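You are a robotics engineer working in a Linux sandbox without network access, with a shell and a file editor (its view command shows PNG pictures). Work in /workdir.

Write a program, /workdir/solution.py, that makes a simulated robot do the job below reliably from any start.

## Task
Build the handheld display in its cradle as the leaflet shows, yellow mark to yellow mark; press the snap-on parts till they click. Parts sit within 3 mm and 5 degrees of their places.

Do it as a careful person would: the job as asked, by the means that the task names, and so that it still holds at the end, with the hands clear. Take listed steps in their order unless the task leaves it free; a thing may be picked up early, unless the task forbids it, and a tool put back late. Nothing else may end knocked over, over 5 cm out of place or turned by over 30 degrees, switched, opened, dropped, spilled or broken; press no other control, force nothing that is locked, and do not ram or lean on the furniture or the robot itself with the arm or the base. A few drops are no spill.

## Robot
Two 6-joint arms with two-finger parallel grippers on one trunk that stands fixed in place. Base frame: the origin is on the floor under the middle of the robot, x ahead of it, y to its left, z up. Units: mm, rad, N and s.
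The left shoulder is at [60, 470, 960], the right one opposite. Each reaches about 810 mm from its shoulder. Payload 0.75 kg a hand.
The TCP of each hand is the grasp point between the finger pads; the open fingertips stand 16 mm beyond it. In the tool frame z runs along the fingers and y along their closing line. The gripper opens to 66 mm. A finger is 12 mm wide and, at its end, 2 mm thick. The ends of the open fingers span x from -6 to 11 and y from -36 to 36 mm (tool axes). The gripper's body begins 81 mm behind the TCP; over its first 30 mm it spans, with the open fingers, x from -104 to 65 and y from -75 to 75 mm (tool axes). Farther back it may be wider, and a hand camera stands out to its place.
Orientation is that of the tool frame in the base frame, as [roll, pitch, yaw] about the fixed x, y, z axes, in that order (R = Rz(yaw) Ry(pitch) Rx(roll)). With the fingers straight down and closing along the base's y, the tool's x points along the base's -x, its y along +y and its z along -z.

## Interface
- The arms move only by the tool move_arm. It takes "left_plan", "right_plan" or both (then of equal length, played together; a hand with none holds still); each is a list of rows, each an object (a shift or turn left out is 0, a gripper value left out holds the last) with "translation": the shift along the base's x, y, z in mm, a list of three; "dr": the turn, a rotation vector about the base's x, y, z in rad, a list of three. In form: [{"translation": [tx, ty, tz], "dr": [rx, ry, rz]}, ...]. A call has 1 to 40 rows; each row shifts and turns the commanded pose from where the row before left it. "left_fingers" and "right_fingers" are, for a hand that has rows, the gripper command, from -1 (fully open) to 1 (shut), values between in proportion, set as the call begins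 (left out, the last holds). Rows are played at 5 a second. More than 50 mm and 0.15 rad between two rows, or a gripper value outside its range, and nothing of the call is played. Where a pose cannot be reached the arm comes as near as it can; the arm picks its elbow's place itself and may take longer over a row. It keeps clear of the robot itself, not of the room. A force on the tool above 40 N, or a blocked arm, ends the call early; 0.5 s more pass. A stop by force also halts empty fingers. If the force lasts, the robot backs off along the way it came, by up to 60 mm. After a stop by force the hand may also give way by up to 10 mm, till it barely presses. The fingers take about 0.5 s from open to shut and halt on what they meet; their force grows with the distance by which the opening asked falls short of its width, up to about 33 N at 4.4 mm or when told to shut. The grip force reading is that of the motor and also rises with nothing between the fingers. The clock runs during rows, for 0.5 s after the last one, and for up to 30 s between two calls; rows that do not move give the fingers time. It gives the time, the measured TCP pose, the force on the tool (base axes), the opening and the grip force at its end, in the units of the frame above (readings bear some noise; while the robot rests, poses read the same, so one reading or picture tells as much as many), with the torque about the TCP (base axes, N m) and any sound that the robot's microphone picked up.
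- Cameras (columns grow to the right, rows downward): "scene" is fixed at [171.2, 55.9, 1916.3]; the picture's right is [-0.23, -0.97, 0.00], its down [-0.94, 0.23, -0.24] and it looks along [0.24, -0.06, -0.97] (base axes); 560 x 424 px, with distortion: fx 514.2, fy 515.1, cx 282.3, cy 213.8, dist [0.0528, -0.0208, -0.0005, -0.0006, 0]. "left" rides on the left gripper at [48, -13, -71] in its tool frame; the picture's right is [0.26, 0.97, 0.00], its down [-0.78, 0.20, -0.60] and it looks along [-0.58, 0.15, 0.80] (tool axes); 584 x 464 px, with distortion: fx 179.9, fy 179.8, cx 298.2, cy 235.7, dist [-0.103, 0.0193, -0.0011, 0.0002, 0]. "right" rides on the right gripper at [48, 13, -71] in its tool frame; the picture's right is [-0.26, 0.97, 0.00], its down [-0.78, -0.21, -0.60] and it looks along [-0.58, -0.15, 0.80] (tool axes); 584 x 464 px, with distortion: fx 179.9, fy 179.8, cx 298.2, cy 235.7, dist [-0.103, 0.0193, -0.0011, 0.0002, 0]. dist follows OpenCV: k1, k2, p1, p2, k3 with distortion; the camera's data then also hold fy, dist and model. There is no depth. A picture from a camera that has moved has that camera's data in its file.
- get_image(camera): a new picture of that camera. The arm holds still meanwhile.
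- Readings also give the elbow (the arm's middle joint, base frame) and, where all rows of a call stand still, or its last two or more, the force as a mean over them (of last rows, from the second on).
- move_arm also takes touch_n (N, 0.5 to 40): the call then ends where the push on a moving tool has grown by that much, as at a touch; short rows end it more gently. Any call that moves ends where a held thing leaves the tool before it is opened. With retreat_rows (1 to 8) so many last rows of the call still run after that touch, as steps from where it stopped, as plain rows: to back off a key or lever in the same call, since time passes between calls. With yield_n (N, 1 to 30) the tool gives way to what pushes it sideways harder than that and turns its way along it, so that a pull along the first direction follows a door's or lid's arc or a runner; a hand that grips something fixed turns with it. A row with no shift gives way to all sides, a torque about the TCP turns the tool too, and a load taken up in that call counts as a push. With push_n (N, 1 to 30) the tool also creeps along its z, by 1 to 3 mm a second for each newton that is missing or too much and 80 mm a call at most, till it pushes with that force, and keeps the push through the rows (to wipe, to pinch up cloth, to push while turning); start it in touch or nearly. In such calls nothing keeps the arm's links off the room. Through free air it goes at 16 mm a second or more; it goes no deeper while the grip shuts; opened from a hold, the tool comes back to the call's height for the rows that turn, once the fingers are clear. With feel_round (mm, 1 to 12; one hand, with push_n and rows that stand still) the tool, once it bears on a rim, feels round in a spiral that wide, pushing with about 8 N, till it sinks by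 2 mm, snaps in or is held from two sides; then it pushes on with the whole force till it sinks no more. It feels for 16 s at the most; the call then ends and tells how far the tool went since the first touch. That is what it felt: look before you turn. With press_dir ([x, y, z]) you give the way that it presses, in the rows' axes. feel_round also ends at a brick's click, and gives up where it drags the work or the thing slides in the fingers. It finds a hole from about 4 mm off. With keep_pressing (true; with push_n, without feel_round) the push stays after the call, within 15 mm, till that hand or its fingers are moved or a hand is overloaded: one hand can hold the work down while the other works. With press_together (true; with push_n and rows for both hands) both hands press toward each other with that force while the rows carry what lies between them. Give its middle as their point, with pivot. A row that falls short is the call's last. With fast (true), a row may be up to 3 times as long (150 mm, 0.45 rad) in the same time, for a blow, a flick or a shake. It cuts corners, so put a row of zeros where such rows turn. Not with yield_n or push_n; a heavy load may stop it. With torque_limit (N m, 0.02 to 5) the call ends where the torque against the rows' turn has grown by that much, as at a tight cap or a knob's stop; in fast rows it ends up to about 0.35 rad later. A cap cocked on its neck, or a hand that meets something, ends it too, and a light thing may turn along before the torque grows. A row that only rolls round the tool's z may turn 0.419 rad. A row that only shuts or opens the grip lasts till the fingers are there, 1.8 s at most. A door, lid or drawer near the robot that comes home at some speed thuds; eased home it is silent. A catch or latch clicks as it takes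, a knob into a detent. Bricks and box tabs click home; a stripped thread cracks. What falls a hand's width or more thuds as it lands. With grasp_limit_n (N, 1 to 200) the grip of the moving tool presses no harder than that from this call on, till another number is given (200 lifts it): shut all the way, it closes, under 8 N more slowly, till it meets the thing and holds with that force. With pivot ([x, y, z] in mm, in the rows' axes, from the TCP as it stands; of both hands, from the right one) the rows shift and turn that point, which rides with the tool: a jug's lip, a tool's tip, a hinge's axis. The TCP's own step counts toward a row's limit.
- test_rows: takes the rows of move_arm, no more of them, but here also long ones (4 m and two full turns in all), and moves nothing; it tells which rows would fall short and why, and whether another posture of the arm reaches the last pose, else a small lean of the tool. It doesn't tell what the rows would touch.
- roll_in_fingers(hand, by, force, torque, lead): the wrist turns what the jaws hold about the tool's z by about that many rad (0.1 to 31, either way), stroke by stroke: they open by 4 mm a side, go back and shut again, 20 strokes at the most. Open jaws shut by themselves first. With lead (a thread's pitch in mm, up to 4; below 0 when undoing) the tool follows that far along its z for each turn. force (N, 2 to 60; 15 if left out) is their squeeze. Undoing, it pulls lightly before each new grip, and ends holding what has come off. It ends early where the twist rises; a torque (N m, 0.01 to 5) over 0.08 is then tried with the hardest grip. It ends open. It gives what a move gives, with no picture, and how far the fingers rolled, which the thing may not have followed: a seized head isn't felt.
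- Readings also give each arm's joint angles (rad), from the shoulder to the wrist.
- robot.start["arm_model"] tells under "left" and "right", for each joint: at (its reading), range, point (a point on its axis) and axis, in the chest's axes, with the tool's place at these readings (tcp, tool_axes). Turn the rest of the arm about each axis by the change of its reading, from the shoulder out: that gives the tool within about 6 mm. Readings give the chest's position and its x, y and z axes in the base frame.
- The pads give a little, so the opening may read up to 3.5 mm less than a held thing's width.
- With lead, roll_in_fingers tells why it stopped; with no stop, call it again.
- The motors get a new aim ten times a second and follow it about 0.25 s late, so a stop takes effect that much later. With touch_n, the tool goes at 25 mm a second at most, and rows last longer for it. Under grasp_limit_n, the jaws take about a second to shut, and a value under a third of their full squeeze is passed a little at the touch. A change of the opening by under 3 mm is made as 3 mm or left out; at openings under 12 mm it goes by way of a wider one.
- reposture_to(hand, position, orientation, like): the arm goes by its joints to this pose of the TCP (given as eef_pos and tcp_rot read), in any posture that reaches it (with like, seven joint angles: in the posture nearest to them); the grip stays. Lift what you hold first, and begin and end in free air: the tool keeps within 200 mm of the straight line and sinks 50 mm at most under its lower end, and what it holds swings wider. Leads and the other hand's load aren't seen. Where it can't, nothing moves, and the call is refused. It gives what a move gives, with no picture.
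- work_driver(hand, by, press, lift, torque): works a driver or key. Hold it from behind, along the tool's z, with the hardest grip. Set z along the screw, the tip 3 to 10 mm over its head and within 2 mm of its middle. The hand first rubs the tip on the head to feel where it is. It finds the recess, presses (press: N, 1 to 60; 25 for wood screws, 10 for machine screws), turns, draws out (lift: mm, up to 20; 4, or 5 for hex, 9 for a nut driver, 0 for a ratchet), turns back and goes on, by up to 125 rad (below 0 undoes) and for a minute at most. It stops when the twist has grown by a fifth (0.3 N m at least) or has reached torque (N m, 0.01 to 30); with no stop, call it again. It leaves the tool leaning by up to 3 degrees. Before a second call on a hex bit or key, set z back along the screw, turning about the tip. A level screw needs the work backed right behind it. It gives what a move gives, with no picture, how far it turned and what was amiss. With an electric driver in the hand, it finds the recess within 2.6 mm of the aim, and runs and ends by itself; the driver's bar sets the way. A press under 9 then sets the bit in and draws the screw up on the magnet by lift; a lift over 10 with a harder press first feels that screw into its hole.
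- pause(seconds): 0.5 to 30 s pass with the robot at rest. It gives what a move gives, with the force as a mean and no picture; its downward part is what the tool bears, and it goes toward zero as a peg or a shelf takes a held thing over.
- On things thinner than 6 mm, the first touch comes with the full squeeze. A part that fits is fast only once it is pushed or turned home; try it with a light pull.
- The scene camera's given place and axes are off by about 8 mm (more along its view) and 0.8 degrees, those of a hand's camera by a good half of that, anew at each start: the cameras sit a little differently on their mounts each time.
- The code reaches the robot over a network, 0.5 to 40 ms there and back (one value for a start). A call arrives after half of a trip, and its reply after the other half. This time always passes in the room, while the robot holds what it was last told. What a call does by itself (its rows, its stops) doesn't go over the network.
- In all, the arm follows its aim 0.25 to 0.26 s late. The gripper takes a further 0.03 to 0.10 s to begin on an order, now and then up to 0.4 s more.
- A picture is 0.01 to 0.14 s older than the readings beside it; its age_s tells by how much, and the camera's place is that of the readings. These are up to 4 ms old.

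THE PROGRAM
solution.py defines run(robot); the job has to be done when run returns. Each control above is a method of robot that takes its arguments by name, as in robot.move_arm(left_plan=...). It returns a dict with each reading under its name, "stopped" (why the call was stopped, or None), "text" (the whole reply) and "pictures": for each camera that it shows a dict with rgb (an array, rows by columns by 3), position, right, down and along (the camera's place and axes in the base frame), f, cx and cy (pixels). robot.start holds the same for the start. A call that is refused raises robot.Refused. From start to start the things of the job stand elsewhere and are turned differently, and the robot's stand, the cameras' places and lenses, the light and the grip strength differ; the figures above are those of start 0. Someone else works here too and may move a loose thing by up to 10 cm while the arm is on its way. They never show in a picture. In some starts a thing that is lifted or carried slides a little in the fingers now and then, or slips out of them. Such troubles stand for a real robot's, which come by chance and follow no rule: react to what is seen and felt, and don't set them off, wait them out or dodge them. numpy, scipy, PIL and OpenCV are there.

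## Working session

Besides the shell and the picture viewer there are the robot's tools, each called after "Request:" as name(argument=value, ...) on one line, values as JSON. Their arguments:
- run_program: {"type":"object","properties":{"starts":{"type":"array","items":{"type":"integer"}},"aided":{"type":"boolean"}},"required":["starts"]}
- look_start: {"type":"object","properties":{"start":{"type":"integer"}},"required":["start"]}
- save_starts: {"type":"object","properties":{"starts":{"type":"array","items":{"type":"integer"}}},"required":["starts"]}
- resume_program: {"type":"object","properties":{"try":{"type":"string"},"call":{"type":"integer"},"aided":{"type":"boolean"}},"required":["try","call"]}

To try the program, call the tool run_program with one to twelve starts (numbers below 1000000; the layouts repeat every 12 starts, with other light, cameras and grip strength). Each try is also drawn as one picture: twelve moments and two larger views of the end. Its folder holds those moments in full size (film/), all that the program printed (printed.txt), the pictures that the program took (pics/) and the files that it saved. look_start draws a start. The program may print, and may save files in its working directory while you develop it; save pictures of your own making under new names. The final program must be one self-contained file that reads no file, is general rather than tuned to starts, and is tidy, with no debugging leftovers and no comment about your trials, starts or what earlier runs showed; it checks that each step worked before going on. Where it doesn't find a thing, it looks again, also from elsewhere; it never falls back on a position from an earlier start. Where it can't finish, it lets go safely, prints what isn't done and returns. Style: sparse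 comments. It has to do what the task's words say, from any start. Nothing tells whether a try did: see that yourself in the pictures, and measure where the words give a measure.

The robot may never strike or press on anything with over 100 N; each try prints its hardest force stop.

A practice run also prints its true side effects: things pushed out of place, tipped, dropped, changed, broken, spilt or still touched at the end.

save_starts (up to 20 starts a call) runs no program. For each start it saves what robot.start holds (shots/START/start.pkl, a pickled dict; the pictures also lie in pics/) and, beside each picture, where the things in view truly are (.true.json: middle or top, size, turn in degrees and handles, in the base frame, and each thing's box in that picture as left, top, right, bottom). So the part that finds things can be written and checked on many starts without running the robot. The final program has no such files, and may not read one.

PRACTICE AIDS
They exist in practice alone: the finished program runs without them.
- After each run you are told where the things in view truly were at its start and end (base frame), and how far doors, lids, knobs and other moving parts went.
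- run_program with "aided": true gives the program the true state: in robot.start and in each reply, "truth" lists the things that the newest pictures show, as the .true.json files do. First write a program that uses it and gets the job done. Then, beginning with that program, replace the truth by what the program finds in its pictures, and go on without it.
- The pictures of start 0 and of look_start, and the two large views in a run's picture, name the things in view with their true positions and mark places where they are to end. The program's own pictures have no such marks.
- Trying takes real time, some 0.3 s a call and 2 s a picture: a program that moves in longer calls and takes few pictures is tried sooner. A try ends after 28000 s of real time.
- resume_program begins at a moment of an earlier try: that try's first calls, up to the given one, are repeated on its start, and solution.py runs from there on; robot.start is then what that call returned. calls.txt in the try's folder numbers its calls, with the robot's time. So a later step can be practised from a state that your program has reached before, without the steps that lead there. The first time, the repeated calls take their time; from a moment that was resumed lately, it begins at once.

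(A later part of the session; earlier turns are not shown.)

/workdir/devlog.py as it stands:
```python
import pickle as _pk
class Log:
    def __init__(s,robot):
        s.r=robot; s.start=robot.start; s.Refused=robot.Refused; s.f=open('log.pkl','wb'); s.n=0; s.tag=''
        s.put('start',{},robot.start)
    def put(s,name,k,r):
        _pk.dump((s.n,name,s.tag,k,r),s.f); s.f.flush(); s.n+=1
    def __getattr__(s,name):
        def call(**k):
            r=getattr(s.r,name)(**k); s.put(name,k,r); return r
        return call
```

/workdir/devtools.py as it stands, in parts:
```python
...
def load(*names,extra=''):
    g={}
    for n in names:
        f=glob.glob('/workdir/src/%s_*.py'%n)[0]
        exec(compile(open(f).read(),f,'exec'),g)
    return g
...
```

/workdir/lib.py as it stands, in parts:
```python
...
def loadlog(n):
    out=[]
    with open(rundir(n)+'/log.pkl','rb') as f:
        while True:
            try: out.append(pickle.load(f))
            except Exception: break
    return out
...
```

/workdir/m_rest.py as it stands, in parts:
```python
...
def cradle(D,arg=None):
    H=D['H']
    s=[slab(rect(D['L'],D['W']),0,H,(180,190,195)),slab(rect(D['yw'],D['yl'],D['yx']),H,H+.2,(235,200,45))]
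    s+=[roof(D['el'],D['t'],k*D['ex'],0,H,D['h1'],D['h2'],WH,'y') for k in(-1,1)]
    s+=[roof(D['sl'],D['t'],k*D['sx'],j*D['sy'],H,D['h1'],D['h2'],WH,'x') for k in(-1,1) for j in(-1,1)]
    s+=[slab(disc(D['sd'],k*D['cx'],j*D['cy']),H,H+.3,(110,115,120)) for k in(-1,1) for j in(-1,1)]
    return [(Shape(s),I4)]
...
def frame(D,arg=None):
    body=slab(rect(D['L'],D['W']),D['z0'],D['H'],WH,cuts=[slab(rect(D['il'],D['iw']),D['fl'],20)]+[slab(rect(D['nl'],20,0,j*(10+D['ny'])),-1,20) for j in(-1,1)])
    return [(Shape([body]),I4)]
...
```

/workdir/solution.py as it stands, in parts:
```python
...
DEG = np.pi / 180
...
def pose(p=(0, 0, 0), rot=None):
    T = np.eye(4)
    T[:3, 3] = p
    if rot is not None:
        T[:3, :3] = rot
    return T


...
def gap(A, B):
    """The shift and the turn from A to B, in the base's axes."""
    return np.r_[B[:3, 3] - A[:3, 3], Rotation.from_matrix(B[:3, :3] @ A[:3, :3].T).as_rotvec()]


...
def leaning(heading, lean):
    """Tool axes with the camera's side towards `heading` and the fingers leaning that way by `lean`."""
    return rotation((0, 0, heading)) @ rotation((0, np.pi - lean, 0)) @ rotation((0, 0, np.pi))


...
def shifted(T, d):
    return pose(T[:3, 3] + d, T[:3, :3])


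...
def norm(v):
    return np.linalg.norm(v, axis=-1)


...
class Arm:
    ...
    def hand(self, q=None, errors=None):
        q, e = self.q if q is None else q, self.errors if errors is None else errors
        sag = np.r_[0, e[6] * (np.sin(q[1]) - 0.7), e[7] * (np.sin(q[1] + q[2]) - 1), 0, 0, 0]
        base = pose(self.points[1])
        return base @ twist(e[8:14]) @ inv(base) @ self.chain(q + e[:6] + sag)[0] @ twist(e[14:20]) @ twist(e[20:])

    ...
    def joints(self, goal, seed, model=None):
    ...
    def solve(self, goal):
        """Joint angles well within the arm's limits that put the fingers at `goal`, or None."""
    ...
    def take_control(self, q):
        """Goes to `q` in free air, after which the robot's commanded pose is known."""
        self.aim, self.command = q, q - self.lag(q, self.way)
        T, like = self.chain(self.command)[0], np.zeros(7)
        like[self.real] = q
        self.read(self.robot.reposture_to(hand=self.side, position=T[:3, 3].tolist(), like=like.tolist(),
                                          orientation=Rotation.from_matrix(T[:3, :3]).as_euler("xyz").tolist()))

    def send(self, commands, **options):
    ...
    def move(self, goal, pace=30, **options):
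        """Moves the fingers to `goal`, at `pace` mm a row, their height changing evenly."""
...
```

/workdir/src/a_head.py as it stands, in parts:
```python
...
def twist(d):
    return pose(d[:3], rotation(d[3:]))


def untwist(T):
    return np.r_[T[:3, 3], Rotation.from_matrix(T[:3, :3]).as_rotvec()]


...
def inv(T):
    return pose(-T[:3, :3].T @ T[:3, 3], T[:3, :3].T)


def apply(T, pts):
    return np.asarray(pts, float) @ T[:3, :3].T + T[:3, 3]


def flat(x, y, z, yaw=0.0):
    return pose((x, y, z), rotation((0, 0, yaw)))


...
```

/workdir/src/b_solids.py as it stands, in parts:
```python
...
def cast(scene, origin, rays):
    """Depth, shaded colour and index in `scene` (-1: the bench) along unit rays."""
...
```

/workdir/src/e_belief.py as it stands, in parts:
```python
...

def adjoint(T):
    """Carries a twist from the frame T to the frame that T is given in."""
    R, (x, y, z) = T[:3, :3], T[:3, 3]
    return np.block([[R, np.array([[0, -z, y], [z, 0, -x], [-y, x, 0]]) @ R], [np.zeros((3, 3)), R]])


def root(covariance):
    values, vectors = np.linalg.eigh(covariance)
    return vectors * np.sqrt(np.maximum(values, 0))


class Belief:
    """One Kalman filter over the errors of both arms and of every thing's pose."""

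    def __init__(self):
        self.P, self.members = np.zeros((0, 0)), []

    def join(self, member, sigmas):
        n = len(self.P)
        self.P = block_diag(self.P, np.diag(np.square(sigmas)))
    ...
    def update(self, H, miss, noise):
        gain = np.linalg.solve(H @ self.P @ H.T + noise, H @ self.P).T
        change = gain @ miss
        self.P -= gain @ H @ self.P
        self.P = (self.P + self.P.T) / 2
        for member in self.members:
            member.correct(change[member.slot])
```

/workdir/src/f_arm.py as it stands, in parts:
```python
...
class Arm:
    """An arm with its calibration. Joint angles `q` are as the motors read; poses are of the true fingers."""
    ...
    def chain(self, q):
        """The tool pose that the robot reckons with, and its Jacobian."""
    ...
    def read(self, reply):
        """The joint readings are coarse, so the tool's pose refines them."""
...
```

```bash
cd /workdir && cat > t9.py <<'EOF'
from devtools import *
G=load('a','b','c','d','e','f');globals().update(G)
np.set_printoptions(precision=2,suppress=True,linewidth=220)
L=loadlog('runs/016_start108')
class R: start=L[0][4]
a=Arm(R,'left',Belief())
E=[e for e in pickle.load(open('runs/016_start108/err.pkl','rb')) if e[0]=='left']
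byclock={e[7]:e for e in E}
for i,name,tag,k,r in L[1:70]:
    if 'left_plan' not in k: continue
    a.read(r);J=a.chain(a.q)[1]
    w=np.r_[r['left_contact_force'],np.array(r['left_ft_torque'])*1000]
    tau=J.T@w/1000
    e=byclock.get(r['clock'])
    print(tag,'F',w[:3],'tau',tau,'lag',e[5]*1000 if e else '')
EOF
python3 t9.py
```

```text
 F [-10.6   8.3  -0.7] tau [ 0.37  1.2   3.55 -0.15  2.5  -0.06] lag 
 F [10.  -9.3 -1.4] tau [-0.22 -0.13 -3.05  0.42 -2.29 -0.05] lag 
 F [-11.1  10.    0.9] tau [ 0.96  1.23  3.44 -0.18  2.97  0.04] lag 
 F [-3.2  2.7  2.9] tau [ 0.42 -1.13  0.19  0.05  0.82 -0.03] lag 
A F [ 3.1 -2.9  2.2] tau [-0.11 -1.77 -1.66  0.2  -0.69 -0.02] lag [-1.7   9.64  4.34 -5.91  0.26 -0.33]
A F [ 0.4 -0.6  2.7] tau [ 0.18 -1.63 -0.95  0.17 -0.05 -0.04] lag [-1.74  8.25 -0.79 -7.21  4.8   0.72]
A F [ 2.2 -1.3  2.8] tau [-0.35 -1.9  -1.42  0.12 -0.39 -0.03] lag [-1.29  7.95 -0.37 -6.23  2.84  0.01]
A F [ 2.4 -1.4  3.1] tau [-0.42 -2.16 -1.62  0.11 -0.49 -0.04] lag [-1.3   8.48 -3.56 -6.36  4.7   1.04]
A F [ 2.6 -2.7  3.1] tau [ 0.06 -2.31 -1.88  0.27 -0.62 -0.05] lag [-1.06  6.58  2.07 -5.87  1.87  1.12]
A F [ 2.5 -0.9  2.8] tau [-0.72 -1.96 -1.47  0.06 -0.47 -0.01] lag [-0.63  4.82  4.78 -4.96 -0.07  0.67]
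A F [ 1.6 -1.5  3.1] tau [-0.02 -2.09 -1.47  0.21 -0.35 -0.02] lag [-0.45  4.13  4.94 -4.86  2.52 -0.65]
A F [-2.5  2.4  2.2] tau [ 0.23 -0.68  0.34 -0.    0.74 -0.02] lag [-0.19  6.27  6.98 -5.84  4.01  0.9 ]
A F [-10.3   8.8   2.3] tau [ 1.08  0.7   2.89 -0.19  2.49 -0.03] lag [ 0.52  6.98 12.18 -4.6   2.37 -0.2 ]
A F [ 8.9 -8.  -1.5] tau [-0.45 -0.21 -2.9   0.38 -2.36  0.04] lag 
A F [-10.8   9.7   0.6] tau [ 0.71  1.05  3.27 -0.24  2.58  0.02] lag 
A F [ 1.3 -2.1  2.1] tau [ 0.39 -1.42 -1.14  0.25 -0.29 -0.01] lag 
B F [ 1.4 -2.1  2.3] tau [ 0.28 -1.69 -1.36  0.28 -0.46 -0.  ] lag [-2.14  3.11 11.24 -1.59 -4.69 -5.57]
B F [ 0.7 -1.4  1.9] tau [ 0.4  -1.24 -0.9   0.23 -0.15 -0.05] lag [-2.02  1.59 11.16 -2.12 -3.11 -4.13]
B F [-8.9  7.1  1.6] tau [ 1.01  0.52  2.41 -0.09  2.02 -0.01] lag [-1.45  5.68 11.27 -3.38 -0.17 -2.29]
B F [-9.7  9.6  1.3] tau [ 0.33  1.13  3.19 -0.39  2.45 -0.01] lag [-0.81  9.59  8.03 -5.83  6.41  2.06]
B F [-9.5  7.5  1.8] tau [ 1.24  0.77  2.76 -0.17  2.38 -0.05] lag [-0.17 10.11  7.65 -4.33  9.27  2.42]
B F [-9.4  8.8  2.6] tau [ 0.62  0.48  2.77 -0.25  2.5  -0.  ] lag [ 0.45 11.41  4.11 -5.99 15.67  4.54]
B F [-0.1  0.1  2.4] tau [ 0.1  -1.33 -0.64  0.1   0.09 -0.04] lag [ 1.8   7.76  8.12 -7.97 -0.91  6.56]
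B F [-3.7  3.5  2.5] tau [ 0.13 -1.    0.32  0.04  0.63 -0.01] lag [ 1.81  5.15  7.95 -5.93 -4.96  4.17]
B F [ 1.7 -2.   1.5] tau [ 0.04 -1.42 -1.3   0.18 -0.63 -0.02] lag [ 1.43  3.6   7.99  2.48 -7.77 -3.99]
B F [ 9.5 -7.6 -2.1] tau [-0.82  0.1  -2.72  0.13 -2.4  -0.05] lag 
B F [-10.5   8.7   0.8] tau [ 1.19  1.1   3.13 -0.09  2.72  0.02] lag 
B F [-6.7  4.8  1.5] tau [ 1.1   0.19  1.61 -0.01  1.57 -0.04] lag 
C F [ 0.7 -0.7  2.4] tau [ 0.09 -1.45 -0.9   0.11 -0.08 -0.04] lag [ 1.8   3.48 10.7   0.76 -2.97 -2.44]
C F [-1.  -0.2  2.8] tau [ 0.59 -1.67 -0.81  0.27  0.05 -0.04] lag [ 3.01  4.   11.21  0.62 -5.34 -4.  ]
C F [-1.   0.4  1.8] tau [ 0.36 -0.88 -0.25  0.11  0.26 -0.03] lag [ 3.53  2.79 10.8  -0.15 -2.27 -3.75]
C F [-1.1  0.1  1.4] tau [ 0.54 -0.59 -0.09  0.18  0.32  0.01] lag [ 3.32  2.63 11.44  0.12 -0.62  0.02]
C F [-4.3  3.5  2.3] tau [ 0.59 -0.47  0.83  0.05  1.16 -0.01] lag [ 3.91  3.27 11.9  -2.9   2.46  3.49]
C F [-6.3  6.   2.1] tau [ 0.43  0.13  1.72 -0.13  1.72 -0.02] lag [ 3.03  5.97 11.51 -4.58  7.03  7.54]
C F [-9.1  9.5  1.7] tau [ 0.16  1.06  3.01 -0.3   2.5   0.04] lag [ 1.55  8.29 10.06 -7.17  8.49  8.  ]
C F [-10.3   9.1   2.5] tau [ 0.89  0.7   2.94 -0.13  2.65  0.03] lag [-0.97  7.85  9.7  -8.9  10.14 10.63]
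C F [-1.9  2.2  2.2] tau [-0.   -0.79  0.15 -0.03  0.58 -0.01] lag [-2.48  5.07  9.66  0.21 -0.43  2.1 ]
C F [ 9.8 -8.2 -1.9] tau [-0.76 -0.04 -2.89  0.21 -2.55 -0.  ] lag 
C F [-11.5  10.3   0.4] tau [ 0.88  1.34  3.41 -0.19  2.87  0.02] lag 
C F [ 1.9 -0.7  2.3] tau [-0.48 -1.56 -1.13  0.02 -0.32 -0.05] lag 
D F [-6.3  3.9  1.6] tau [ 1.19 -0.23  1.06  0.08  1.15 -0.04] lag [ 0.91  9.03  4.46 -1.62 -0.57 -0.05]
D F [-0.8 -0.3  2.1] tau [ 0.58 -1.14 -0.5   0.18  0.16 -0.03] lag [ 1.27  6.53  4.9  -0.74  1.66  1.01]
D F [-1.5  1.5  2.7] tau [ 0.04 -1.41 -0.41  0.1   0.27  0.  ] lag [ 0.42  6.38  6.26  1.37 -1.41 -2.78]
D F [-6.4  5.9  1.7] tau [ 0.44  0.19  1.64 -0.06  1.61  0.01] lag [ 0.3   8.75  5.94  0.28  3.6  -1.27]
D F [ 0.5 -0.8  3.4] tau [ 0.21 -2.12 -1.25  0.27 -0.13 -0.02] lag [ 0.38  5.92  5.7  -0.89  2.72 -2.79]
D F [-2.2  2.2  1.6] tau [ 0.17 -0.41  0.38 -0.04  0.68 -0.04] lag [ 0.31  6.75  6.19 -1.67  3.71 -2.51]
D F [-0.6  0.4  2.3] tau [ 0.18 -1.2  -0.46  0.1   0.2  -0.02] lag [ 0.43  5.8   6.68 -1.49  0.88 -3.65]
D F [ 2.  -2.4  2.4] tau [ 0.21 -1.79 -1.43  0.26 -0.45 -0.02] lag [ 0.1   1.65 12.31  0.21 -3.07 -7.69]
D F [-5.   3.2  3.3] tau [ 1.02 -1.04  0.53  0.16  1.17 -0.03] lag [ 0.19  5.79 13.18 -0.82 -1.42 -6.03]
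D F [10.3 -7.8 -2.5] tau [-1.08  0.19 -2.92  0.17 -2.63  0.  ] lag 
D F [-8.6  7.1  0.5] tau [ 0.95  1.06  2.76 -0.1   2.29  0.03] lag 
D F [ 2.3 -1.6  3.5] tau [-0.25 -2.37 -1.77  0.17 -0.5  -0.05] lag 
E F [-8.1  6.3  2.3] tau [ 0.93 -0.22  1.74 -0.    1.68 -0.  ] lag [-1.53  6.12 10.34  0.12 -0.39 -2.64]
E F [-5.2  5.   1.8] tau [ 0.29  0.01  1.42 -0.09  1.4   0.01] lag [ 0.08  9.71  9.27 -3.02  6.62  4.  ]
E F [-9.1  7.   2.8] tau [ 1.22 -0.01  2.21 -0.07  2.2  -0.02] lag [ 0.93  8.69  9.16 -2.32  9.27  1.35]
E F [-10.    7.3   1.7] tau [ 1.53  0.91  2.91 -0.11  2.51 -0.02] lag [ 0.61  9.58  6.99 -3.84 13.28  4.16]
E F [ 2.3 -1.3  2. ] tau [-0.38 -1.42 -1.18  0.09 -0.37 -0.02] lag [-0.16 12.08  3.76 -3.6   3.26 -0.9 ]
E F [-3.3  4.6  1.4] tau [-0.57 -0.24  0.82 -0.19  0.71  0.02] lag [-0.83  9.33  6.97 -4.04 -1.28 -3.52]
E F [-1.8  1.6  2.3] tau [ 0.19 -0.96 -0.02  0.09  0.49 -0.  ] lag [-0.68  5.94  6.88 -4.04  0.47 -4.55]
E F [-4.   3.5  0.8] tau [ 0.29  0.13  0.99 -0.09  0.79 -0.04] lag [-0.04  4.13 10.66 -4.71 -2.47 -4.23]
E F [-7.6  6.6  1.6] tau [ 0.58  0.45  2.1  -0.17  1.7   0.01] lag [ 0.3   5.8   9.95 -6.56  1.67  0.21]
E F [ 9.6 -7.1 -2.4] tau [-1.05  0.34 -2.55  0.23 -2.3  -0.02] lag 
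E F [-6.9  5.9  2. ] tau [ 0.75 -0.17  1.67 -0.08  1.73 -0.01] lag 
E F [ 2.  -0.9  1.9] tau [-0.42 -1.32 -1.08  0.11 -0.31 -0.03] lag 
A F [ 1.6 -1.8  2.7] tau [ 0.16 -1.86 -1.43  0.36 -0.31 -0.01] lag [ 0.99  6.02  5.84  1.9  -0.36 -7.59]
A F [-0.1 -0.5  3. ] tau [ 0.34 -1.78 -0.98  0.34  0.04  0.02] lag [ 1.81  7.13  0.95 -1.67  3.37  2.66]
A F [ 1.7 -1.2  2.9] tau [-0.12 -1.93 -1.41  0.22 -0.28 -0.05] lag [ 2.62  4.25  6.35 -2.49 -0.58 -0.29]
```

```bash
cd /workdir && cat > exp9.py <<'EOF'
def run(robot):
    robot=Log(robot)
    B=Belief();A={h:Arm(robot,h,B) for h in('left','right')}
    def P(a,x,y,z,hd,ln): return pose((x,a.sign*y,z),leaning(-a.sign*hd*DEG,ln*DEG))
    ERR=[]
    rng=np.random.default_rng(int(robot.start['left_eef_pos'][0]*10))
    for a in A.values(): a.take_control(a.solve(P(a,380,520,930,90,0)))
    for h,a in A.items():
      a.move(P(a,480,110,885,90,8))
      for rep in range(2):
        for var in 'FGHIJK':
            ln=31
            x,y=495+rng.uniform(-5,5),rng.uniform(0,20)
            a.move(P(a,x-30,y+60,880,100,ln))
            a.move(P(a,x,y,855,90,ln),pace=15)
            a.move(P(a,x,y,830,90,ln),pace=10)
            goal=P(a,x,y,830,90,ln)
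            rad=np.array([x-60,a.sign*(y-470),0]);rad/=norm(rad)
            for k in range(9):
                step=2.5
                J=a.chain(a.q)[1]
                robot.tag=var
                if var=='F':
                    free=[0,1,3,4,5]
                    W=np.array([1,1,1,.03*150,.03*150,150*.3])
                    d=np.zeros(6);d[free]=np.linalg.lstsq(J[:,free]*W[:,None],np.r_[0,0,-step,0,0,0]*W,rcond=None)[0]
                    q=a.command+d
                else:
                    C=shifted(a.chain(a.command)[0],np.r_[0,0,-step]+rad*{'J':0.4,'K':1.0}.get(var,0));q=a.joints(C,a.command)
                roll=np.array([0,0,0,0,0,.025])
                up=a.joints(shifted(a.chain(q)[0],np.r_[0,0,2.5]),q)
                a.send([q,q+roll,q-roll,q+roll,q] if var in 'FH' else [q,up,q,up,q] if var=='I' else [q])
                ERR.append((h,var,ln,k,gap(goal,a.hand()),a.q-a.command,a.q.copy(),a.reply['clock'],a.force@rad))
            a.aim=a.q
      a.move(P(a,480,110,885,90,8))
      a.move(P(a,380,520,930,90,0))
    _pk.dump(ERR,open('err.pkl','wb'))
EOF
cat src/a_* src/b_* src/c_* src/d_* src/e_* src/f_* devlog.py exp9.py > solution.py
cat > t8.py <<'EOF'
import sys,glob,pickle,numpy as np
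E=[e for d in glob.glob(sys.argv[1]) for e in pickle.load(open(d+'/err.pkl','rb'))]
np.set_printoptions(precision=2,suppress=True,linewidth=200)
def rt(e):
    s=1 if e[0]=='left' else -1
    r=np.array([435,-460*s]);r=r/np.linalg.norm(r);t=np.array([-r[1],r[0]])*s
    return [e[4][:2]@r,e[4][:2]@t,e[4][2],e[8],*(e[5]*1000)]
for var in sorted({e[1] for e in E}):
    X=np.array([rt(e) for e in E if e[1]==var]);n=max(e[3] for e in E)+1;X=X.reshape(-1,n,X.shape[-1])
    D=np.diff(X[:,2:],axis=1).reshape(-1,X.shape[-1])
    print(var,'step mean',D.mean(0)[:3],'std rad,tan,z,F,lags',D.std(0))
    if len(sys.argv)>2:
        for x in X[:4]: print('   ',x[:,0],x[:,3].round(0),np.diff(x[:,2]))
EOF
```

```text
(no output)
```

Request:
run_program(starts=[108,109])

```text
start 108: the program ran to its end; ended at 413 s after 296 calls; force stops 0; side effects: none; picture: runs/017_start108/film.png
truly, at the start (base frame, mm): back shell middle [356.0, -126.0, 752.0], turned -111.0 degrees; round speaker middle [441.0, -402.0, 745.0], turned -122.0 degrees; white spacer middle [631.0, -244.0, 752.0], turned -87.0 degrees; white spacer middle [634.0, -296.0, 752.0], turned -87.0 degrees; white spacer middle [636.0, -348.0, 752.0], turned -87.0 degrees; white spacer middle [639.0, -400.0, 752.0], turned -87.0 degrees; circuit board middle [342.0, 342.0, 771.0], turned -100.0 degrees; light guide middle [434.0, 365.0, 758.0], turned -105.0 degrees; diffuser middle [414.0, 275.0, 757.0], turned -102.0 degrees; black screen middle [395.0, 185.0, 758.0], turned -99.0 degrees; battery middle [372.0, -347.0, 745.0], turned -84.0 degrees; backlight frame middle [311.0, 200.0, 763.0], turned -102.0 degrees; steel bezel middle [497.0, 257.0, 756.0], turned -102.0 degrees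; front cover middle [475.0, -222.0, 751.0], turned -102.0 degrees; red key cap middle [681.0, -241.0, 752.0], turned -87.0 degrees; yellow key cap middle [684.0, -293.0, 752.0], turned -87.0 degrees
truly, at the end (base frame, mm): back shell middle [356.0, -126.0, 752.0], turned -111.0 degrees; round speaker middle [441.0, -402.0, 745.0], turned -122.0 degrees; circuit board middle [342.0, 342.0, 771.0], turned -100.0 degrees; light guide middle [434.0, 365.0, 758.0], turned -105.0 degrees; diffuser middle [414.0, 275.0, 757.0], turned -102.0 degrees; black screen middle [395.0, 185.0, 758.0], turned -99.0 degrees; battery middle [372.0, -347.0, 745.0], turned -84.0 degrees; backlight frame middle [311.0, 200.0, 763.0], turned -102.0 degrees; steel bezel middle [497.0, 257.0, 756.0], turned -102.0 degrees; front cover middle [475.0, -222.0, 751.0], turned -102.0 degrees; black wheel cap middle [689.0, -397.0, 754.0], turned -87.0 degrees; panel holder middle [414.0, 275.0, 748.0], turned -102.0 degrees; tare key middle [409.0, -852.0, 791.0], slid to -0.0 (shut 0.0, open 2.0); peg holder middle [660.0, -320.0, 745.0], turned -87.0 degrees; bench scale middle [335.0, -910.0, 778.0], turned 90.0 degrees
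truly, parts that move: tare key slides from 0 (shut) to 2 (open) mm: -0 at the start, -0 to -0 on the way, -0 at the end

start 109: the program ran to its end; ended at 414 s after 296 calls; force stops 0; side effects: none; picture: runs/017_start109/film.png
truly, at the start (base frame, mm): back shell middle [367.0, -188.0, 752.0], turned -75.0 degrees; round speaker middle [514.0, -385.0, 745.0], turned -105.0 degrees; white spacer middle [628.0, -217.0, 752.0], turned -86.0 degrees; white spacer middle [631.0, -269.0, 752.0], turned -86.0 degrees; white spacer middle [634.0, -320.0, 752.0], turned -86.0 degrees; white spacer middle [637.0, -372.0, 752.0], turned -86.0 degrees; circuit board middle [401.0, 339.0, 771.0], turned -74.0 degrees; light guide middle [474.0, 400.0, 758.0], turned -79.0 degrees; diffuser middle [496.0, 311.0, 757.0], turned -76.0 degrees; black screen middle [518.0, 221.0, 758.0], turned -73.0 degrees; battery middle [462.0, -358.0, 745.0], turned -94.0 degrees; backlight frame middle [436.0, 198.0, 763.0], turned -76.0 degrees; steel bezel middle [578.0, 331.0, 756.0], turned -76.0 degrees; front cover middle [525.0, -208.0, 751.0], turned -97.0 degrees; red key cap middle [677.0, -213.0, 752.0], turned -86.0 degrees; yellow key cap middle [681.0, -265.0, 752.0], turned -86.0 degrees
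truly, at the end (base frame, mm): back shell middle [367.0, -188.0, 752.0], turned -75.0 degrees; round speaker middle [514.0, -385.0, 745.0], turned -105.0 degrees; white spacer middle [628.0, -217.0, 752.0], turned -86.0 degrees; white spacer middle [631.0, -269.0, 752.0], turned -86.0 degrees; white spacer middle [634.0, -320.0, 752.0], turned -86.0 degrees; white spacer middle [637.0, -372.0, 752.0], turned -86.0 degrees; circuit board middle [401.0, 339.0, 771.0], turned -74.0 degrees; light guide middle [474.0, 400.0, 758.0], turned -79.0 degrees; diffuser middle [496.0, 311.0, 757.0], turned -76.0 degrees; black screen middle [518.0, 221.0, 758.0], turned -73.0 degrees; battery middle [462.0, -358.0, 745.0], turned -94.0 degrees; backlight frame middle [436.0, 198.0, 763.0], turned -76.0 degrees; steel bezel middle [578.0, 331.0, 756.0], turned -76.0 degrees; front cover middle [525.0, -208.0, 751.0], turned -97.0 degrees; red key cap middle [677.0, -213.0, 752.0], turned -86.0 degrees; yellow key cap middle [681.0, -265.0, 752.0], turned -86.0 degrees
```

```bash
cd /workdir && python3 t8.py 'runs/017*' v
```

```text
F step mean [-0.03 -0.03 -2.6 ] std rad,tan,z,F,lags [0.66 0.36 1.16 9.82 0.3  2.48 2.73 2.67 3.95 4.81]
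    [-0.34 -0.03 -1.11 -0.58 -1.31 -1.15  0.35 -0.97 -0.88] [  1.   4.  -5.  -2. -15. -15.   4.  -1.  -1.] [-2.29 -4.01 -1.09 -4.2  -2.22 -0.42 -3.19 -3.78]
    [-0.7  -0.99 -1.35 -1.34 -1.72 -0.42 -0.87 -1.36 -0.69] [ -1.  -3.   1.  -2.  -7.   4.   1. -13.   1.] [-3.49 -2.33 -2.99 -2.77  0.37 -3.29 -4.   -1.99]
    [-1.34 -1.39 -1.13 -1.35 -1.57 -1.28 -1.9  -1.33 -1.65] [-11.  -1.   1.  -1.  -3.   2.   2.  -8.   1.] [-1.82 -1.72 -4.26 -1.89 -3.29 -2.63 -1.01 -4.08]
    [-0.32 -2.06 -1.91 -1.14 -1.73 -1.64 -0.99 -1.06 -1.22] [  5. -12.  -5.   5. -11.  -4.   0.   2.   0.] [-2.7  -2.01 -3.19 -1.81 -2.8  -1.9  -1.39 -3.59]
G step mean [-0.06 -0.04 -2.54] std rad,tan,z,F,lags [0.52 0.15 0.98 3.42 0.27 1.73 2.14 0.76 1.98 1.37]
    [-0.45 -0.18  0.35 -0.26 -0.23 -0.04 -0.07  0.05  0.34] [ 0. -0.  1. -1. -0. -0. -0. -1.  3.] [-2.   -2.1  -3.51 -1.9  -2.59 -2.43 -1.99 -1.94]
    [ 0.84  0.1   0.46  0.57  0.79  0.6  -0.07 -0.22 -0.33] [2. 2. 3. 2. 3. 3. 1. 2. 2.] [-3.42 -0.89 -3.2  -1.92 -2.89 -2.91 -2.17 -2.93]
    [-0.41 -0.42 -0.72 -0.7  -1.01 -1.72 -1.73 -1.45 -1.7 ] [ 3.  2. -0.  1.  3. -4. -4. -3. -5.] [-2.41 -2.69 -2.51 -2.22 -4.31 -2.38 -2.81 -3.1 ]
    [-0.4  -0.24 -0.38 -0.09 -0.19 -0.02 -0.52 -0.37 -0.52] [-2.  4.  1.  2.  2.  3. -6. -1. -3.] [-1.39 -2.23 -1.99 -3.39 -2.8  -3.8  -1.72 -2.76]
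H step mean [-0.03  0.   -2.52] std rad,tan,z,F,lags [0.63 0.37 1.17 7.36 0.27 2.01 2.06 2.68 3.04 4.86]
    [-0.29 -0.99 -0.85 -0.36 -0.82 -0.79 -1.51 -0.58 -1.05] [ -3.   5.  -2.  -0. -11.   1.  -0.  -3.  -0.] [-4.31 -0.52 -1.87 -4.01 -1.51 -3.4  -2.78 -2.09]
    [ 0.42 -0.91 -1.04 -0.71 -0.9  -1.13 -1.32 -0.4  -1.08] [ -5.   4. -10.   4.  -0.  -1.  -4.   0.  -2.] [-4.92 -2.5  -2.   -4.07 -2.04 -3.27 -0.31 -3.12]
    [-1.85 -1.58 -1.55 -1.24 -2.24 -2.37 -1.79 -1.12 -1.34] [ 5. -1.  1. -9. -9. -1. -7.  2.  2.] [-1.08 -1.43 -2.97 -3.82 -2.69 -1.53 -1.49 -2.41]
    [ 0.1  -0.75 -1.08 -0.65 -0.5  -0.39 -0.57 -1.69 -1.3 ] [-1.  1. -1.  0.  2. -6. -9.  1. -8.] [-4.68 -2.22 -1.87 -1.82 -2.59 -2.69 -4.03 -1.89]
I step mean [-0.06  0.01 -2.51] std rad,tan,z,F,lags [0.43 0.15 1.09 4.02 0.29 1.71 1.73 0.93 1.63 1.48]
    [-0.26  0.05  0.35  0.09 -0.59 -0.25 -0.32 -0.49 -0.13] [-2.  3.  4. -1. -6. -1. -1. -3. -0.] [-2.1  -1.73 -1.96 -5.12 -0.77 -3.   -2.82 -1.99]
    [-0.24 -0.89 -1.67 -1.84 -1.54 -1.56 -1.51 -1.61 -1.22] [ 3.  2. -8. -4. -4. -5. -4. -6. -3.] [-3.73 -4.01 -1.5  -1.78 -3.2  -2.1  -3.32 -2.11]
    [-0.92 -0.74 -0.49 -0.57 -0.45 -0.4  -1.79 -1.31 -1.21] [ 4. -3. -1. -2. -1. -1. -7. -4.  3.] [-1.1  -2.   -2.41 -2.28 -2.62 -5.11 -1.38 -2.42]
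    [-0.79 -0.82 -0.53 -0.72 -0.82 -0.87 -0.67 -0.75 -0.51] [ 0.  0. -0.  2. -1. -1. -0.  0.  0.] [-2.01 -2.7  -3.87 -1.52 -1.82 -2.48 -3.12 -2.27]
J step mean [ 0.06 -0.03 -2.99] std rad,tan,z,F,lags [0.36 0.16 1.   2.98 0.25 1.91 1.91 0.82 1.66 1.1 ]
    [ 0.44  0.75  0.24 -0.22  0.43 -0.15  0.01  0.03  0.25] [ -3.   1.  -4.  -9.  -6. -11. -12. -13. -11.] [-1.6  -3.69 -4.6  -1.6  -3.5  -2.88 -3.23 -2.28]
    [-0.18 -0.29  0.19 -0.05  0.5  -0.47  0.3   0.19  0.38] [ -5.  -6.  -3.  -4.  -3. -13. -14. -14. -11.] [-3.11 -1.09 -3.28 -1.8  -5.81 -2.91 -2.49 -1.61]
    [ 0.03 -0.91 -0.72 -0.57 -1.08 -0.93 -0.6  -0.52 -0.09] [  2.  -5.  -4.  -4. -13. -13. -12. -12. -13.] [-4.2  -2.61 -2.6  -5.1  -2.11 -2.78 -2.31 -2.71]
    [ 0.18 -0.77 -0.51 -0.42 -0.21 -0.48 -0.14  0.01  0.22] [  2.  -6.  -5.  -6.  -6.  -8. -11. -12. -12.] [-5.03 -2.2  -2.31 -2.74 -4.56 -2.17 -2.91 -2.59]
K step mean [ 0.99  0.06 -2.53] std rad,tan,z,F,lags [0.6  0.19 0.67 1.24 0.28 2.07 3.44 0.39 0.86 0.61]
    [ 0.15 -0.66 -0.14  0.79  1.8   2.84  3.7   5.27  6.62] [ -4. -13. -12. -14. -14. -15. -14. -14. -14.] [-5.52 -2.1  -2.6  -2.41 -2.77 -2.71 -2.32 -2.69]
    [-0.34 -0.83 -0.3   1.09  1.55  2.75  4.16  4.45  5.76] [ -9. -14. -14. -10. -15. -15. -15. -14. -16.] [-4.6  -2.59 -0.92 -3.66 -2.42 -2.21 -2.78 -2.79]
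    [-0.72 -0.9   0.16  1.26  2.24  2.71  3.96  5.17  6.1 ] [ -9. -13. -13. -13. -13. -13. -13. -13. -14.] [-3.41 -2.62 -1.89 -3.38 -2.02 -2.39 -3.06 -2.13]
    [-1.73 -1.19 -0.33 -0.14  1.5   2.19  3.83  4.01  5.67] [-11. -12. -13. -13. -12. -12. -13. -13. -14.] [-2.49 -2.89 -2.39 -1.9  -2.73 -3.39 -2.19 -1.91]
```

```bash
cd /workdir
cat > src/d_vision.py <<'EOF'
# ---------------------------------------------------------------- fitting models to pictures

class View:
    """A picture, its lens and the best known pose of its camera."""
    lenses = {}

    def __init__(self, picture):
        self.rgb = np.asarray(picture["rgb"], np.float32)
        self.f = np.array([picture["f"], picture.get("fy", picture["f"])])
        self.c = np.array([picture["cx"], picture["cy"]])
        self.dist = np.array(picture.get("dist", [0] * 5), float)
        self.size = np.array(self.rgb.shape[1::-1])
        axes = np.array([picture["right"], picture["down"], picture["along"]], float).T
        self.T = pose(picture["position"], Rotation.from_matrix(axes).as_matrix())
        self.blurred = {}

    def pixels(self, q):
        z = np.maximum(q[..., 2], 0.2 * norm(q[..., :2]) + 1e-6)
        x, y = q[..., 0] / z, q[..., 1] / z
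        k1, k2, p1, p2, k3 = self.dist
        r = x * x + y * y
        gain = 1 + r * (k1 + r * (k2 + r * k3))
        return np.stack([x * gain + 2 * p1 * x * y + p2 * (r + 2 * x * x),
                         y * gain + 2 * p2 * x * y + p1 * (r + 2 * y * y)], -1) * self.f + self.c

    def project(self, pts):
        return self.pixels(apply(inv(self.T), pts))

    def rays(self, uv):
        key = (*self.f, *self.c, *self.dist)
        if key not in self.lenses:
            grid = np.stack(np.meshgrid(*map(np.arange, self.size)), -1).reshape(-1, 1, 2).astype(np.float32)
            K = np.array([[self.f[0], 0, self.c[0]], [0, self.f[1], self.c[1]], [0, 0, 1]])
            xy = cv2.undistortPointsIter(grid, K, self.dist, None, None, (cv2.TERM_CRITERIA_COUNT, 30, 0))
            self.lenses[key] = xy.reshape(*self.size[::-1], 2)
        xy = lookup(self.lenses[key], uv).astype(float)
        d = np.concatenate([xy, np.ones_like(xy[..., :1])], -1) @ self.T[:3, :3].T
        return d / norm(d)[..., None]

    def shows(self, uv, margin=3):
        """The gripper's body may fill the lowest fifth of a picture."""
        return ((uv > margin) & (uv < self.size * [1, 0.8] - 1 - margin)).all(-1)

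    def image(self, scale):
        if scale not in self.blurred:
            self.blurred[scale] = cv2.GaussianBlur(self.rgb, (0, 0), 0.6 * scale) if scale > 1 else self.rgb
        return self.blurred[scale]


def lookup(image, uv):
    pts = np.asarray(uv, np.float32).reshape(-1, 2)
    padded = np.vstack([pts, np.zeros((1024 - len(pts) % 1024, 2), np.float32)]).reshape(-1, 1024, 2)
    out = cv2.remap(image, padded, None, cv2.INTER_LINEAR, borderMode=cv2.BORDER_REPLICATE)
    return out.reshape(-1, *image.shape[2:])[:len(pts)].reshape(*np.shape(uv)[:-1], *image.shape[2:])


class Edges:
    """The visible edge points of the bodies in `group`, each with the colour profile expected across it."""
    TAPS = np.arange(-3.25, 3.3, 0.5)

    def __init__(self, view, group, others=(), scale=1, most=900):
        self.view, self.scale, eye = view, scale, view.T[:3, 3]
        parts = []
        for index, (shape, T) in enumerate(group):
            sight = shape.pts - apply(inv(T), eye)
            k = np.flatnonzero(shape.sharp | ((shape.n0 * sight).sum(1) * (shape.n1 * sight).sum(1) < 0))
            parts.append(np.c_[apply(T, shape.pts[k]), shape.along[k] @ T[:3, :3].T, np.full(len(k), index), k])
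        parts = np.vstack(parts)
        parts = parts[view.shows(view.project(parts[:, :3]), 4 * scale)]
        scene = [*group, *others]
        sight = parts[:, :3] - eye
        parts = parts[cast(scene, eye, sight / norm(sight)[:, None])[0] > norm(sight) - 0.7]
        uv = view.project(parts[:, :3])
        tangent = (view.project(parts[:, :3] + 0.01 * parts[:, 3:6]) - uv) * 100
        length = norm(tangent) + 1e-6
        spacing = max(2.0 * scale, length.sum() / most)
        keep = np.diff(np.cumsum(np.minimum(length / spacing, 1)) // 1, prepend=0) > 0
        parts, uv, tangent = parts[keep], uv[keep], (tangent / length[:, None])[keep]
        normal = tangent[:, ::-1] * [1, -1]

        taps = uv[:, None] + normal[:, None] * self.TAPS[:, None] * scale
        depth, colour, owner = cast(scene, eye, view.rays(taps).reshape(-1, 3))
        depth, owner = depth.reshape(-1, 14), owner.reshape(-1, 14)
        far = norm(parts[:, :3] - eye)[:, None]
        own = ((owner == parts[:, 6:7]) & (np.abs(depth - far) < 0.03 * scale * far))[:, 6:8].any(1)
        covered = ((owner >= len(group)) & (depth < far - 1)).any(1) | ~view.shows(taps, 0).all(1)
        colour = colour.reshape(-1, 14, 3)
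        step = norm(colour[:, 7] - colour[:, 6])
        slope = gaussian_filter1d(np.diff(colour, axis=1), 1.7, axis=1, mode="constant")
        k = own & ~covered & (step > 8)
        self.pts, self.source = parts[k, :3], parts[k, 6:].astype(int)
        self.uv, self.normal, self.tangent, self.slope = uv[k], normal[k], tangent[k], slope[k]
        self.contrast = np.sqrt((self.slope ** 2).sum((1, 2)))
        self.weight = self.contrast / (self.contrast + 6)

    def response(self, reach):
        """How well each profile matches the picture at shifts of half a scaled pixel, within +-reach steps."""
        along = np.arange(-reach - 6.5, reach + 7) * 0.5 * self.scale
        line = self.uv[:, None] + self.normal[:, None] * along[:, None]
        image = self.view.image(self.scale)
        seen = sum(lookup(image, line + self.tangent[:, None] * k * self.scale) for k in (-0.8, 0, 0.8)) / 3
        seen = sliding_window_view(np.diff(seen, axis=1), 13, axis=1)
        window = np.exp(-0.5 * (np.arange(-6, 7) / 4.0) ** 2).astype(np.float32)
        match = np.einsum("nscw,nwc->ns", seen, (self.slope * window[:, None]).astype(np.float32))
        energy = np.einsum("nscw,w->ns", seen * seen, window)
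        expected = np.sqrt(np.einsum("nwc,w->n", self.slope ** 2, window))[:, None]
        match = match / expected / np.sqrt(energy + 4 + (0.2 * expected) ** 2)
        return np.where(self.view.shows(line[:, 6:-7], 0), match, 0)

    def jacobian(self, frame):
        """Pixels across each edge for a small twist of the group in `frame`."""
        local = apply(inv(frame), self.pts)
        steps = np.diag([0.01] * 3 + [1e-4] * 3)
        return np.stack([((self.view.project(apply(frame @ twist(d), local)) - self.uv) * self.normal).sum(1) / d.sum()
                         for d in steps], 1)


def peaks(table, centre, width):
    """Per row: place (in steps from the middle) and height of the best peak near `centre`."""
    reach = table.shape[1] // 2
    steps = np.arange(-reach, reach + 1)
    is_peak = np.zeros(table.shape, bool)
    is_peak[:, 1:-1] = (table[:, 1:-1] >= table[:, :-2]) & (table[:, 1:-1] > table[:, 2:])
    best = np.where(is_peak, table * np.exp(-0.5 * ((steps - centre[:, None]) / width) ** 2), 0).argmax(1)
    best, rows = np.clip(best, 1, 2 * reach - 1), np.arange(len(table))
    a, b, c = table[rows, best - 1], table[rows, best], table[rows, best + 1]
    return (best - reach + np.clip(0.5 * (a - c) / np.minimum(a - 2 * b + c, -1e-6), -1, 1),
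            np.where(is_peak[rows, best], np.maximum(b, 0), 0))


def search(table, J, weight, spread):
    """The twist within the prior `spread` that puts most edges on a response."""
    reach, rows, rng = table.shape[1] // 2, np.arange(len(table)), np.random.default_rng(0)
    gain = np.pad(np.maximum(table, 0) ** 2 * weight[:, None], ((0, 0), (1, 1))) / weight.sum()
    gain, J = gaussian_filter1d(gain, 1.0, axis=1), (J @ spread).astype(np.float32)
    best = np.zeros((1, 6))
    for width in (1.1, 0.45, 0.2, 0.08):
        trial = np.vstack([best, best[rng.integers(len(best), size=1200)] + width * rng.standard_normal((1200, 6))])
        index = np.clip(np.rint(trial.astype(np.float32) @ J.T).astype(int) + reach + 1, 0, 2 * reach + 2)
        best = trial[np.argsort(0.004 * (trial ** 2).sum(1) - gain[rows, index].sum(1))[:12]]
    return spread @ best[0]


class Fit:
    """Moves `group` as one body till its edges lie on the picture's.

    `doubt` is the covariance of a twist in `frame` beforehand. The picture alone says: info @ twist = pull.
    """

    def __init__(self, view, group, frame, doubt, others=()):
        doubt = doubt + np.diag([1e-4] * 3 + [1e-8] * 3)
        prior, spread = np.linalg.inv(doubt), root(doubt)
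        self.frame, self.score, self.count = frame, 0.0, 0
        play = norm(spread[:3]).max() * view.f[0] / norm(frame[:3, 3] - view.T[:3, 3])
        size = np.ptp(view.project(np.vstack([apply(T, s.corners) for s, T in group])), axis=0).min()
        scales = (4, 2, 1, 1) if play > 6 and size > 60 else (2, 1, 1) if play > 1.5 and size > 25 else (1, 1)
        for stage, scale in enumerate(scales):
            move = self.frame @ inv(frame)
            edges = Edges(view, [(s, move @ T) for s, T in group], others, scale, 350 if scale > 1 else 800)
            self.count = len(edges.pts)
            if self.count < 5:
                self.score = 0.0
                break
            J = edges.jacobian(self.frame) * 2 / scale
            reach = int(np.clip(2.6 * norm(J @ spread).max(), 8, 40)) if stage == 0 else 8
            table = edges.response(reach)
            d = search(table, J, edges.weight, spread) if stage == 0 else np.zeros(6)
            so_far = untwist(inv(frame) @ self.frame)
            trust = min(1.0, 60 / self.count)
            for width in (3.0, 2.5, 2.0, 1.5, 1.5):
                at, height = peaks(table, J @ d, 1.5 * width)
                w = edges.weight * height ** 2 / (1 + ((at - J @ d) / width) ** 2) ** 2
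                self.info = (J.T * w) @ J * trust
                d = np.linalg.solve(self.info + prior, (J.T * w) @ at * trust - prior @ so_far)
            self.frame = self.frame @ twist(d)
            self.pull = (self.info + prior) @ untwist(inv(frame) @ self.frame)
            self.edges, self.miss, self.used = edges, (at - J @ d) * scale / 2, w
            self.agree = height * np.exp(-0.5 * (self.miss / (0.9 * scale)) ** 2)
            self.score = float(self.agree @ edges.weight / edges.weight.sum())


def tint(rgb):
    rgb = np.asarray(rgb, float) + 15
    return rgb / rgb.sum(-1, keepdims=True)


def colours(view, shape, T, others):
    """Seen and expected colours at points on a body, and which points lie on it and which beside it."""
    uv = view.project(apply(T, shape.corners))
    low, high = uv.min(0), uv.max(0)
    uv = np.stack(np.meshgrid(*np.linspace(low - 4, high + 4, 30).T), -1).reshape(-1, 2)
    uv = uv[view.shows(uv)]
    _, expected, owner = cast([(shape, T), *others], view.T[:3, 3], view.rays(uv))
    return lookup(view.rgb, uv), expected, owner == 0, (owner != 0) & (expected.max(1) > 20)


def likeness(view, shape, T, others):
    seen, expected, on, beside = colours(view, shape, T, others)
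    if on.sum() < 40:
        return 0.0
    light = np.log((seen.sum(1) + 60) / (expected.sum(1) + 60))
    match = np.exp(-(norm(tint(seen) - tint(expected)) / 0.13) ** 2 - (light / 0.9) ** 2)
    return match[on].mean() * (0.5 + 0.5 * match[beside].sum() / max(beside.sum(), 1))


def slopes(image):
    """Colour gradients along x and y, of unit length where they are strong."""
    image = cv2.GaussianBlur(np.asarray(image, np.float32), (0, 0), 1.0)
    gx, gy = cv2.Sobel(image, -1, 1, 0, scale=1 / 8), cv2.Sobel(image, -1, 0, 1, scale=1 / 8)
    size = np.sqrt((gx * gx + gy * gy).sum(2, keepdims=True) + 12)
    return gx / size, gy / size


def sightings(view, shape, foot, ground, period, fingers, count):
    """The flat poses at which the body's top view best matches the picture."""
    radius = norm(shape.corners[:, :2]).max()
    step = float(np.clip(radius / 18, 0.9, 3))
    cells = np.arange(-int(radius / step) - 4, int(radius / step) + 5) * step
    grid = np.stack([*np.meshgrid(cells, cells), np.full((len(cells),) * 2, -3000)], -1).reshape(-1, 3)
    T = flat(0, 0, foot)
    depth, plan, owner = cast([(shape, T), *((s, T @ U) for s, U in ground)], np.array([0, 0, foot + 3000]),
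                              grid / norm(grid)[:, None])
    plan = plan.reshape(len(cells), len(cells), 3).astype(np.float32)
    top = foot + 3000 - np.median((depth * 3000 / norm(grid))[owner == 0])

    eye = view.T[:3, 3]
    span = np.arange(-1, 1, step / (1.3 * (eye[2] - top) + radius)) * (1.3 * (eye[2] - top) + radius)
    pts = np.stack([*np.meshgrid(eye[0] + span, eye[1] + span), np.full((len(span),) * 2, top)], -1)
    uv, mask = view.project(pts), np.ones(view.rgb.shape[:2], np.float32)
    for solid, U in ((solid, U) for s, U in fingers for solid in s.solids):
        cv2.fillConvexPoly(mask, cv2.convexHull(view.project(apply(U, solid.pts)).astype(np.int32)), 0)
    clear = (view.shows(uv) * lookup(cv2.erode(mask, np.ones((9, 9))), uv))[..., None]
    seen = [g * clear for g in slopes(lookup(view.image(2 if step > 2 else 1), uv))]

    best, turn = -np.inf, 0
    for yaw in np.arange(0, period, 2 * step / radius) if period else [0]:
        M = cv2.getRotationMatrix2D(((len(cells) - 1) / 2,) * 2, -yaw / DEG, 1)
        model = slopes(cv2.warpAffine(plan, M, plan.shape[:2], borderMode=cv2.BORDER_REPLICATE))
        score = sum(cv2.matchTemplate(a, b, cv2.TM_CCORR) for a, b in zip(seen, model)) / np.square(model).sum()
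        best, turn = np.maximum(best, score), np.where(score > best, yaw, turn)
    found = []
    for _ in range(count):
        row, column = np.unravel_index(best.argmax(), best.shape)
        if best[row, column] > 0.15:
            found.append(flat(*pts[row + len(cells) // 2, column + len(cells) // 2, :2], foot, turn[row, column]))
        cv2.circle(best, (int(column), int(row)), int(0.6 * radius / step) + 2, 0, -1)
    return found


EOF
python3 - <<'EOF'
import re
p='/workdir/src/e_belief.py';s=open(p).read()
i=s.index('def adjoint');j=s.index('class Belief')
blk=s[i:j]
s=s[:i]+s[j:]
if not s.endswith('\n\n\n'): s=s.rstrip('\n')+'\n\n\n'
open(p,'w').write(s)
p='/workdir/src/a_head.py';s=open(p).read().rstrip('\n')+'\n\n\n'+blk
open(p,'w').write(s)
EOF
python3 -c "
import pickle,numpy as np
L=pickle.load(open('/workdir/tmp/layouts.pkl','rb'))
for k in (0,1,5):
  print(k)
  for key,t in (L[k].items()): print('  ',{a:b for a,b in t.items() if a not in('box',)})
  break
"
```

```text
0
   {'name': 'back shell', 'centre': [356.0, -126.0, 752.0], 'size': [150.0, 58.0, 24.0], 'yaw': -111.0, 'tilt': 0, 'foot_top_z': [740.0, 764.0]}
   {'name': 'round speaker', 'centre': [441.0, -402.0, 745.0], 'size': [28.0, 28.0, 10.0], 'yaw': -122.0, 'tilt': 0, 'foot_top_z': [740.0, 750.0]}
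   {'name': 'white spacer', 'centre': [631.0, -244.0, 752.0], 'size': [12.0, 12.0, 13.0], 'yaw': -87.0, 'tilt': 0, 'foot_top_z': [746.0, 759.0]}
   {'name': 'white spacer', 'centre': [634.0, -296.0, 752.0], 'size': [12.0, 12.0, 13.0], 'yaw': -87.0, 'tilt': 0, 'foot_top_z': [746.0, 759.0]}
   {'name': 'white spacer', 'centre': [636.0, -348.0, 752.0], 'size': [12.0, 12.0, 13.0], 'yaw': -87.0, 'tilt': 0, 'foot_top_z': [746.0, 759.0]}
   {'name': 'white spacer', 'centre': [639.0, -400.0, 752.0], 'size': [12.0, 12.0, 13.0], 'yaw': -87.0, 'tilt': 0, 'foot_top_z': [746.0, 759.0]}
   {'name': 'circuit board', 'centre': [342.0, 342.0, 771.0], 'size': [137.0, 46.0, 29.0], 'yaw': -100.0, 'tilt': 0, 'foot_top_z': [757.0, 786.0]}
   {'name': 'light guide', 'centre': [434.0, 365.0, 758.0], 'size': [58.0, 40.0, 3.0], 'yaw': -105.0, 'tilt': 0, 'foot_top_z': [757.0, 760.0]}
   {'name': 'diffuser', 'centre': [414.0, 275.0, 757.0], 'size': [58.0, 40.0, 1.0], 'yaw': -102.0, 'tilt': 0, 'foot_top_z': [757.0, 758.0]}
   {'name': 'black screen', 'centre': [395.0, 185.0, 758.0], 'size': [58.0, 40.0, 2.0], 'yaw': -99.0, 'tilt': 0, 'foot_top_z': [757.0, 759.0]}
   {'name': 'battery', 'centre': [372.0, -347.0, 745.0], 'size': [50.0, 34.0, 10.0], 'yaw': -84.0, 'tilt': 0, 'foot_top_z': [740.0, 750.0]}
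   {'name': 'backlight frame', 'centre': [311.0, 200.0, 763.0], 'size': [68.0, 46.0, 12.0], 'yaw': -102.0, 'tilt': 0, 'foot_top_z': [757.0, 769.0]}
   {'name': 'steel bezel', 'centre': [497.0, 257.0, 756.0], 'size': [72.0, 50.0, 5.0], 'yaw': -102.0, 'tilt': 0, 'foot_top_z': [753.0, 758.0]}
   {'name': 'front cover', 'centre': [475.0, -222.0, 751.0], 'size': [150.0, 58.0, 22.0], 'yaw': -102.0, 'tilt': 0, 'foot_top_z': [740.0, 762.0]}
   {'name': 'red key cap', 'centre': [681.0, -241.0, 752.0], 'size': [13.0, 13.0, 12.0], 'yaw': -87.0, 'tilt': 0, 'foot_top_z': [746.0, 758.0]}
   {'name': 'yellow key cap', 'centre': [684.0, -293.0, 752.0], 'size': [13.0, 13.0, 12.0], 'yaw': -87.0, 'tilt': 0, 'foot_top_z': [746.0, 758.0]}
   {'name': 'battery', 'centre': [373.0, -347.0, 745.0], 'size': [50.0, 34.0, 10.0], 'yaw': -84.0, 'tilt': 0, 'foot_top_z': [740.0, 750.0]}
   {'name': 'black wheel cap', 'centre': [689.0, -397.0, 754.0], 'size': [22.0, 22.0, 16.0], 'yaw': -87.0, 'tilt': 0, 'foot_top_z': [746.0, 762.0]}
   {'name': 'tare key', 'centre': [409.0, -852.0, 791.0], 'handles': [[409.0, -852.0, 793.0]], 'moves': 'slides', 'axis': [0.0, 0.0, -1.0], 'now': -0.0, 'shut_open': [0.0, 2.0]}
   {'name': 'bench scale', 'centre': [335.0, -910.0, 778.0], 'size': [170.0, 200.0, 36.0], 'yaw': 90.0, 'tilt': 0, 'foot_top_z': [760.0, 796.0]}
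   {'name': 'scale power key', 'centre': [409.0, -968.0, 791.0], 'handles': [[409.0, -968.0, 793.0]], 'moves': 'slides', 'axis': [0.0, 0.0, -1.0], 'now': -0.0, 'shut_open': [0.0, 2.0]}
   {'name': 'panel holder', 'centre': [414.0, 275.0, 748.0], 'size': [284.0, 244.0, 17.0], 'yaw': -102.0, 'tilt': 0, 'foot_top_z': [740.0, 757.0]}
   {'name': 'finished display module', 'centre': [650.0, -896.0, 969.0], 'size': [84.0, 60.0, 2.0], 'yaw': -99.0, 'tilt': 0, 'foot_top_z': [967.0, 970.0]}
```

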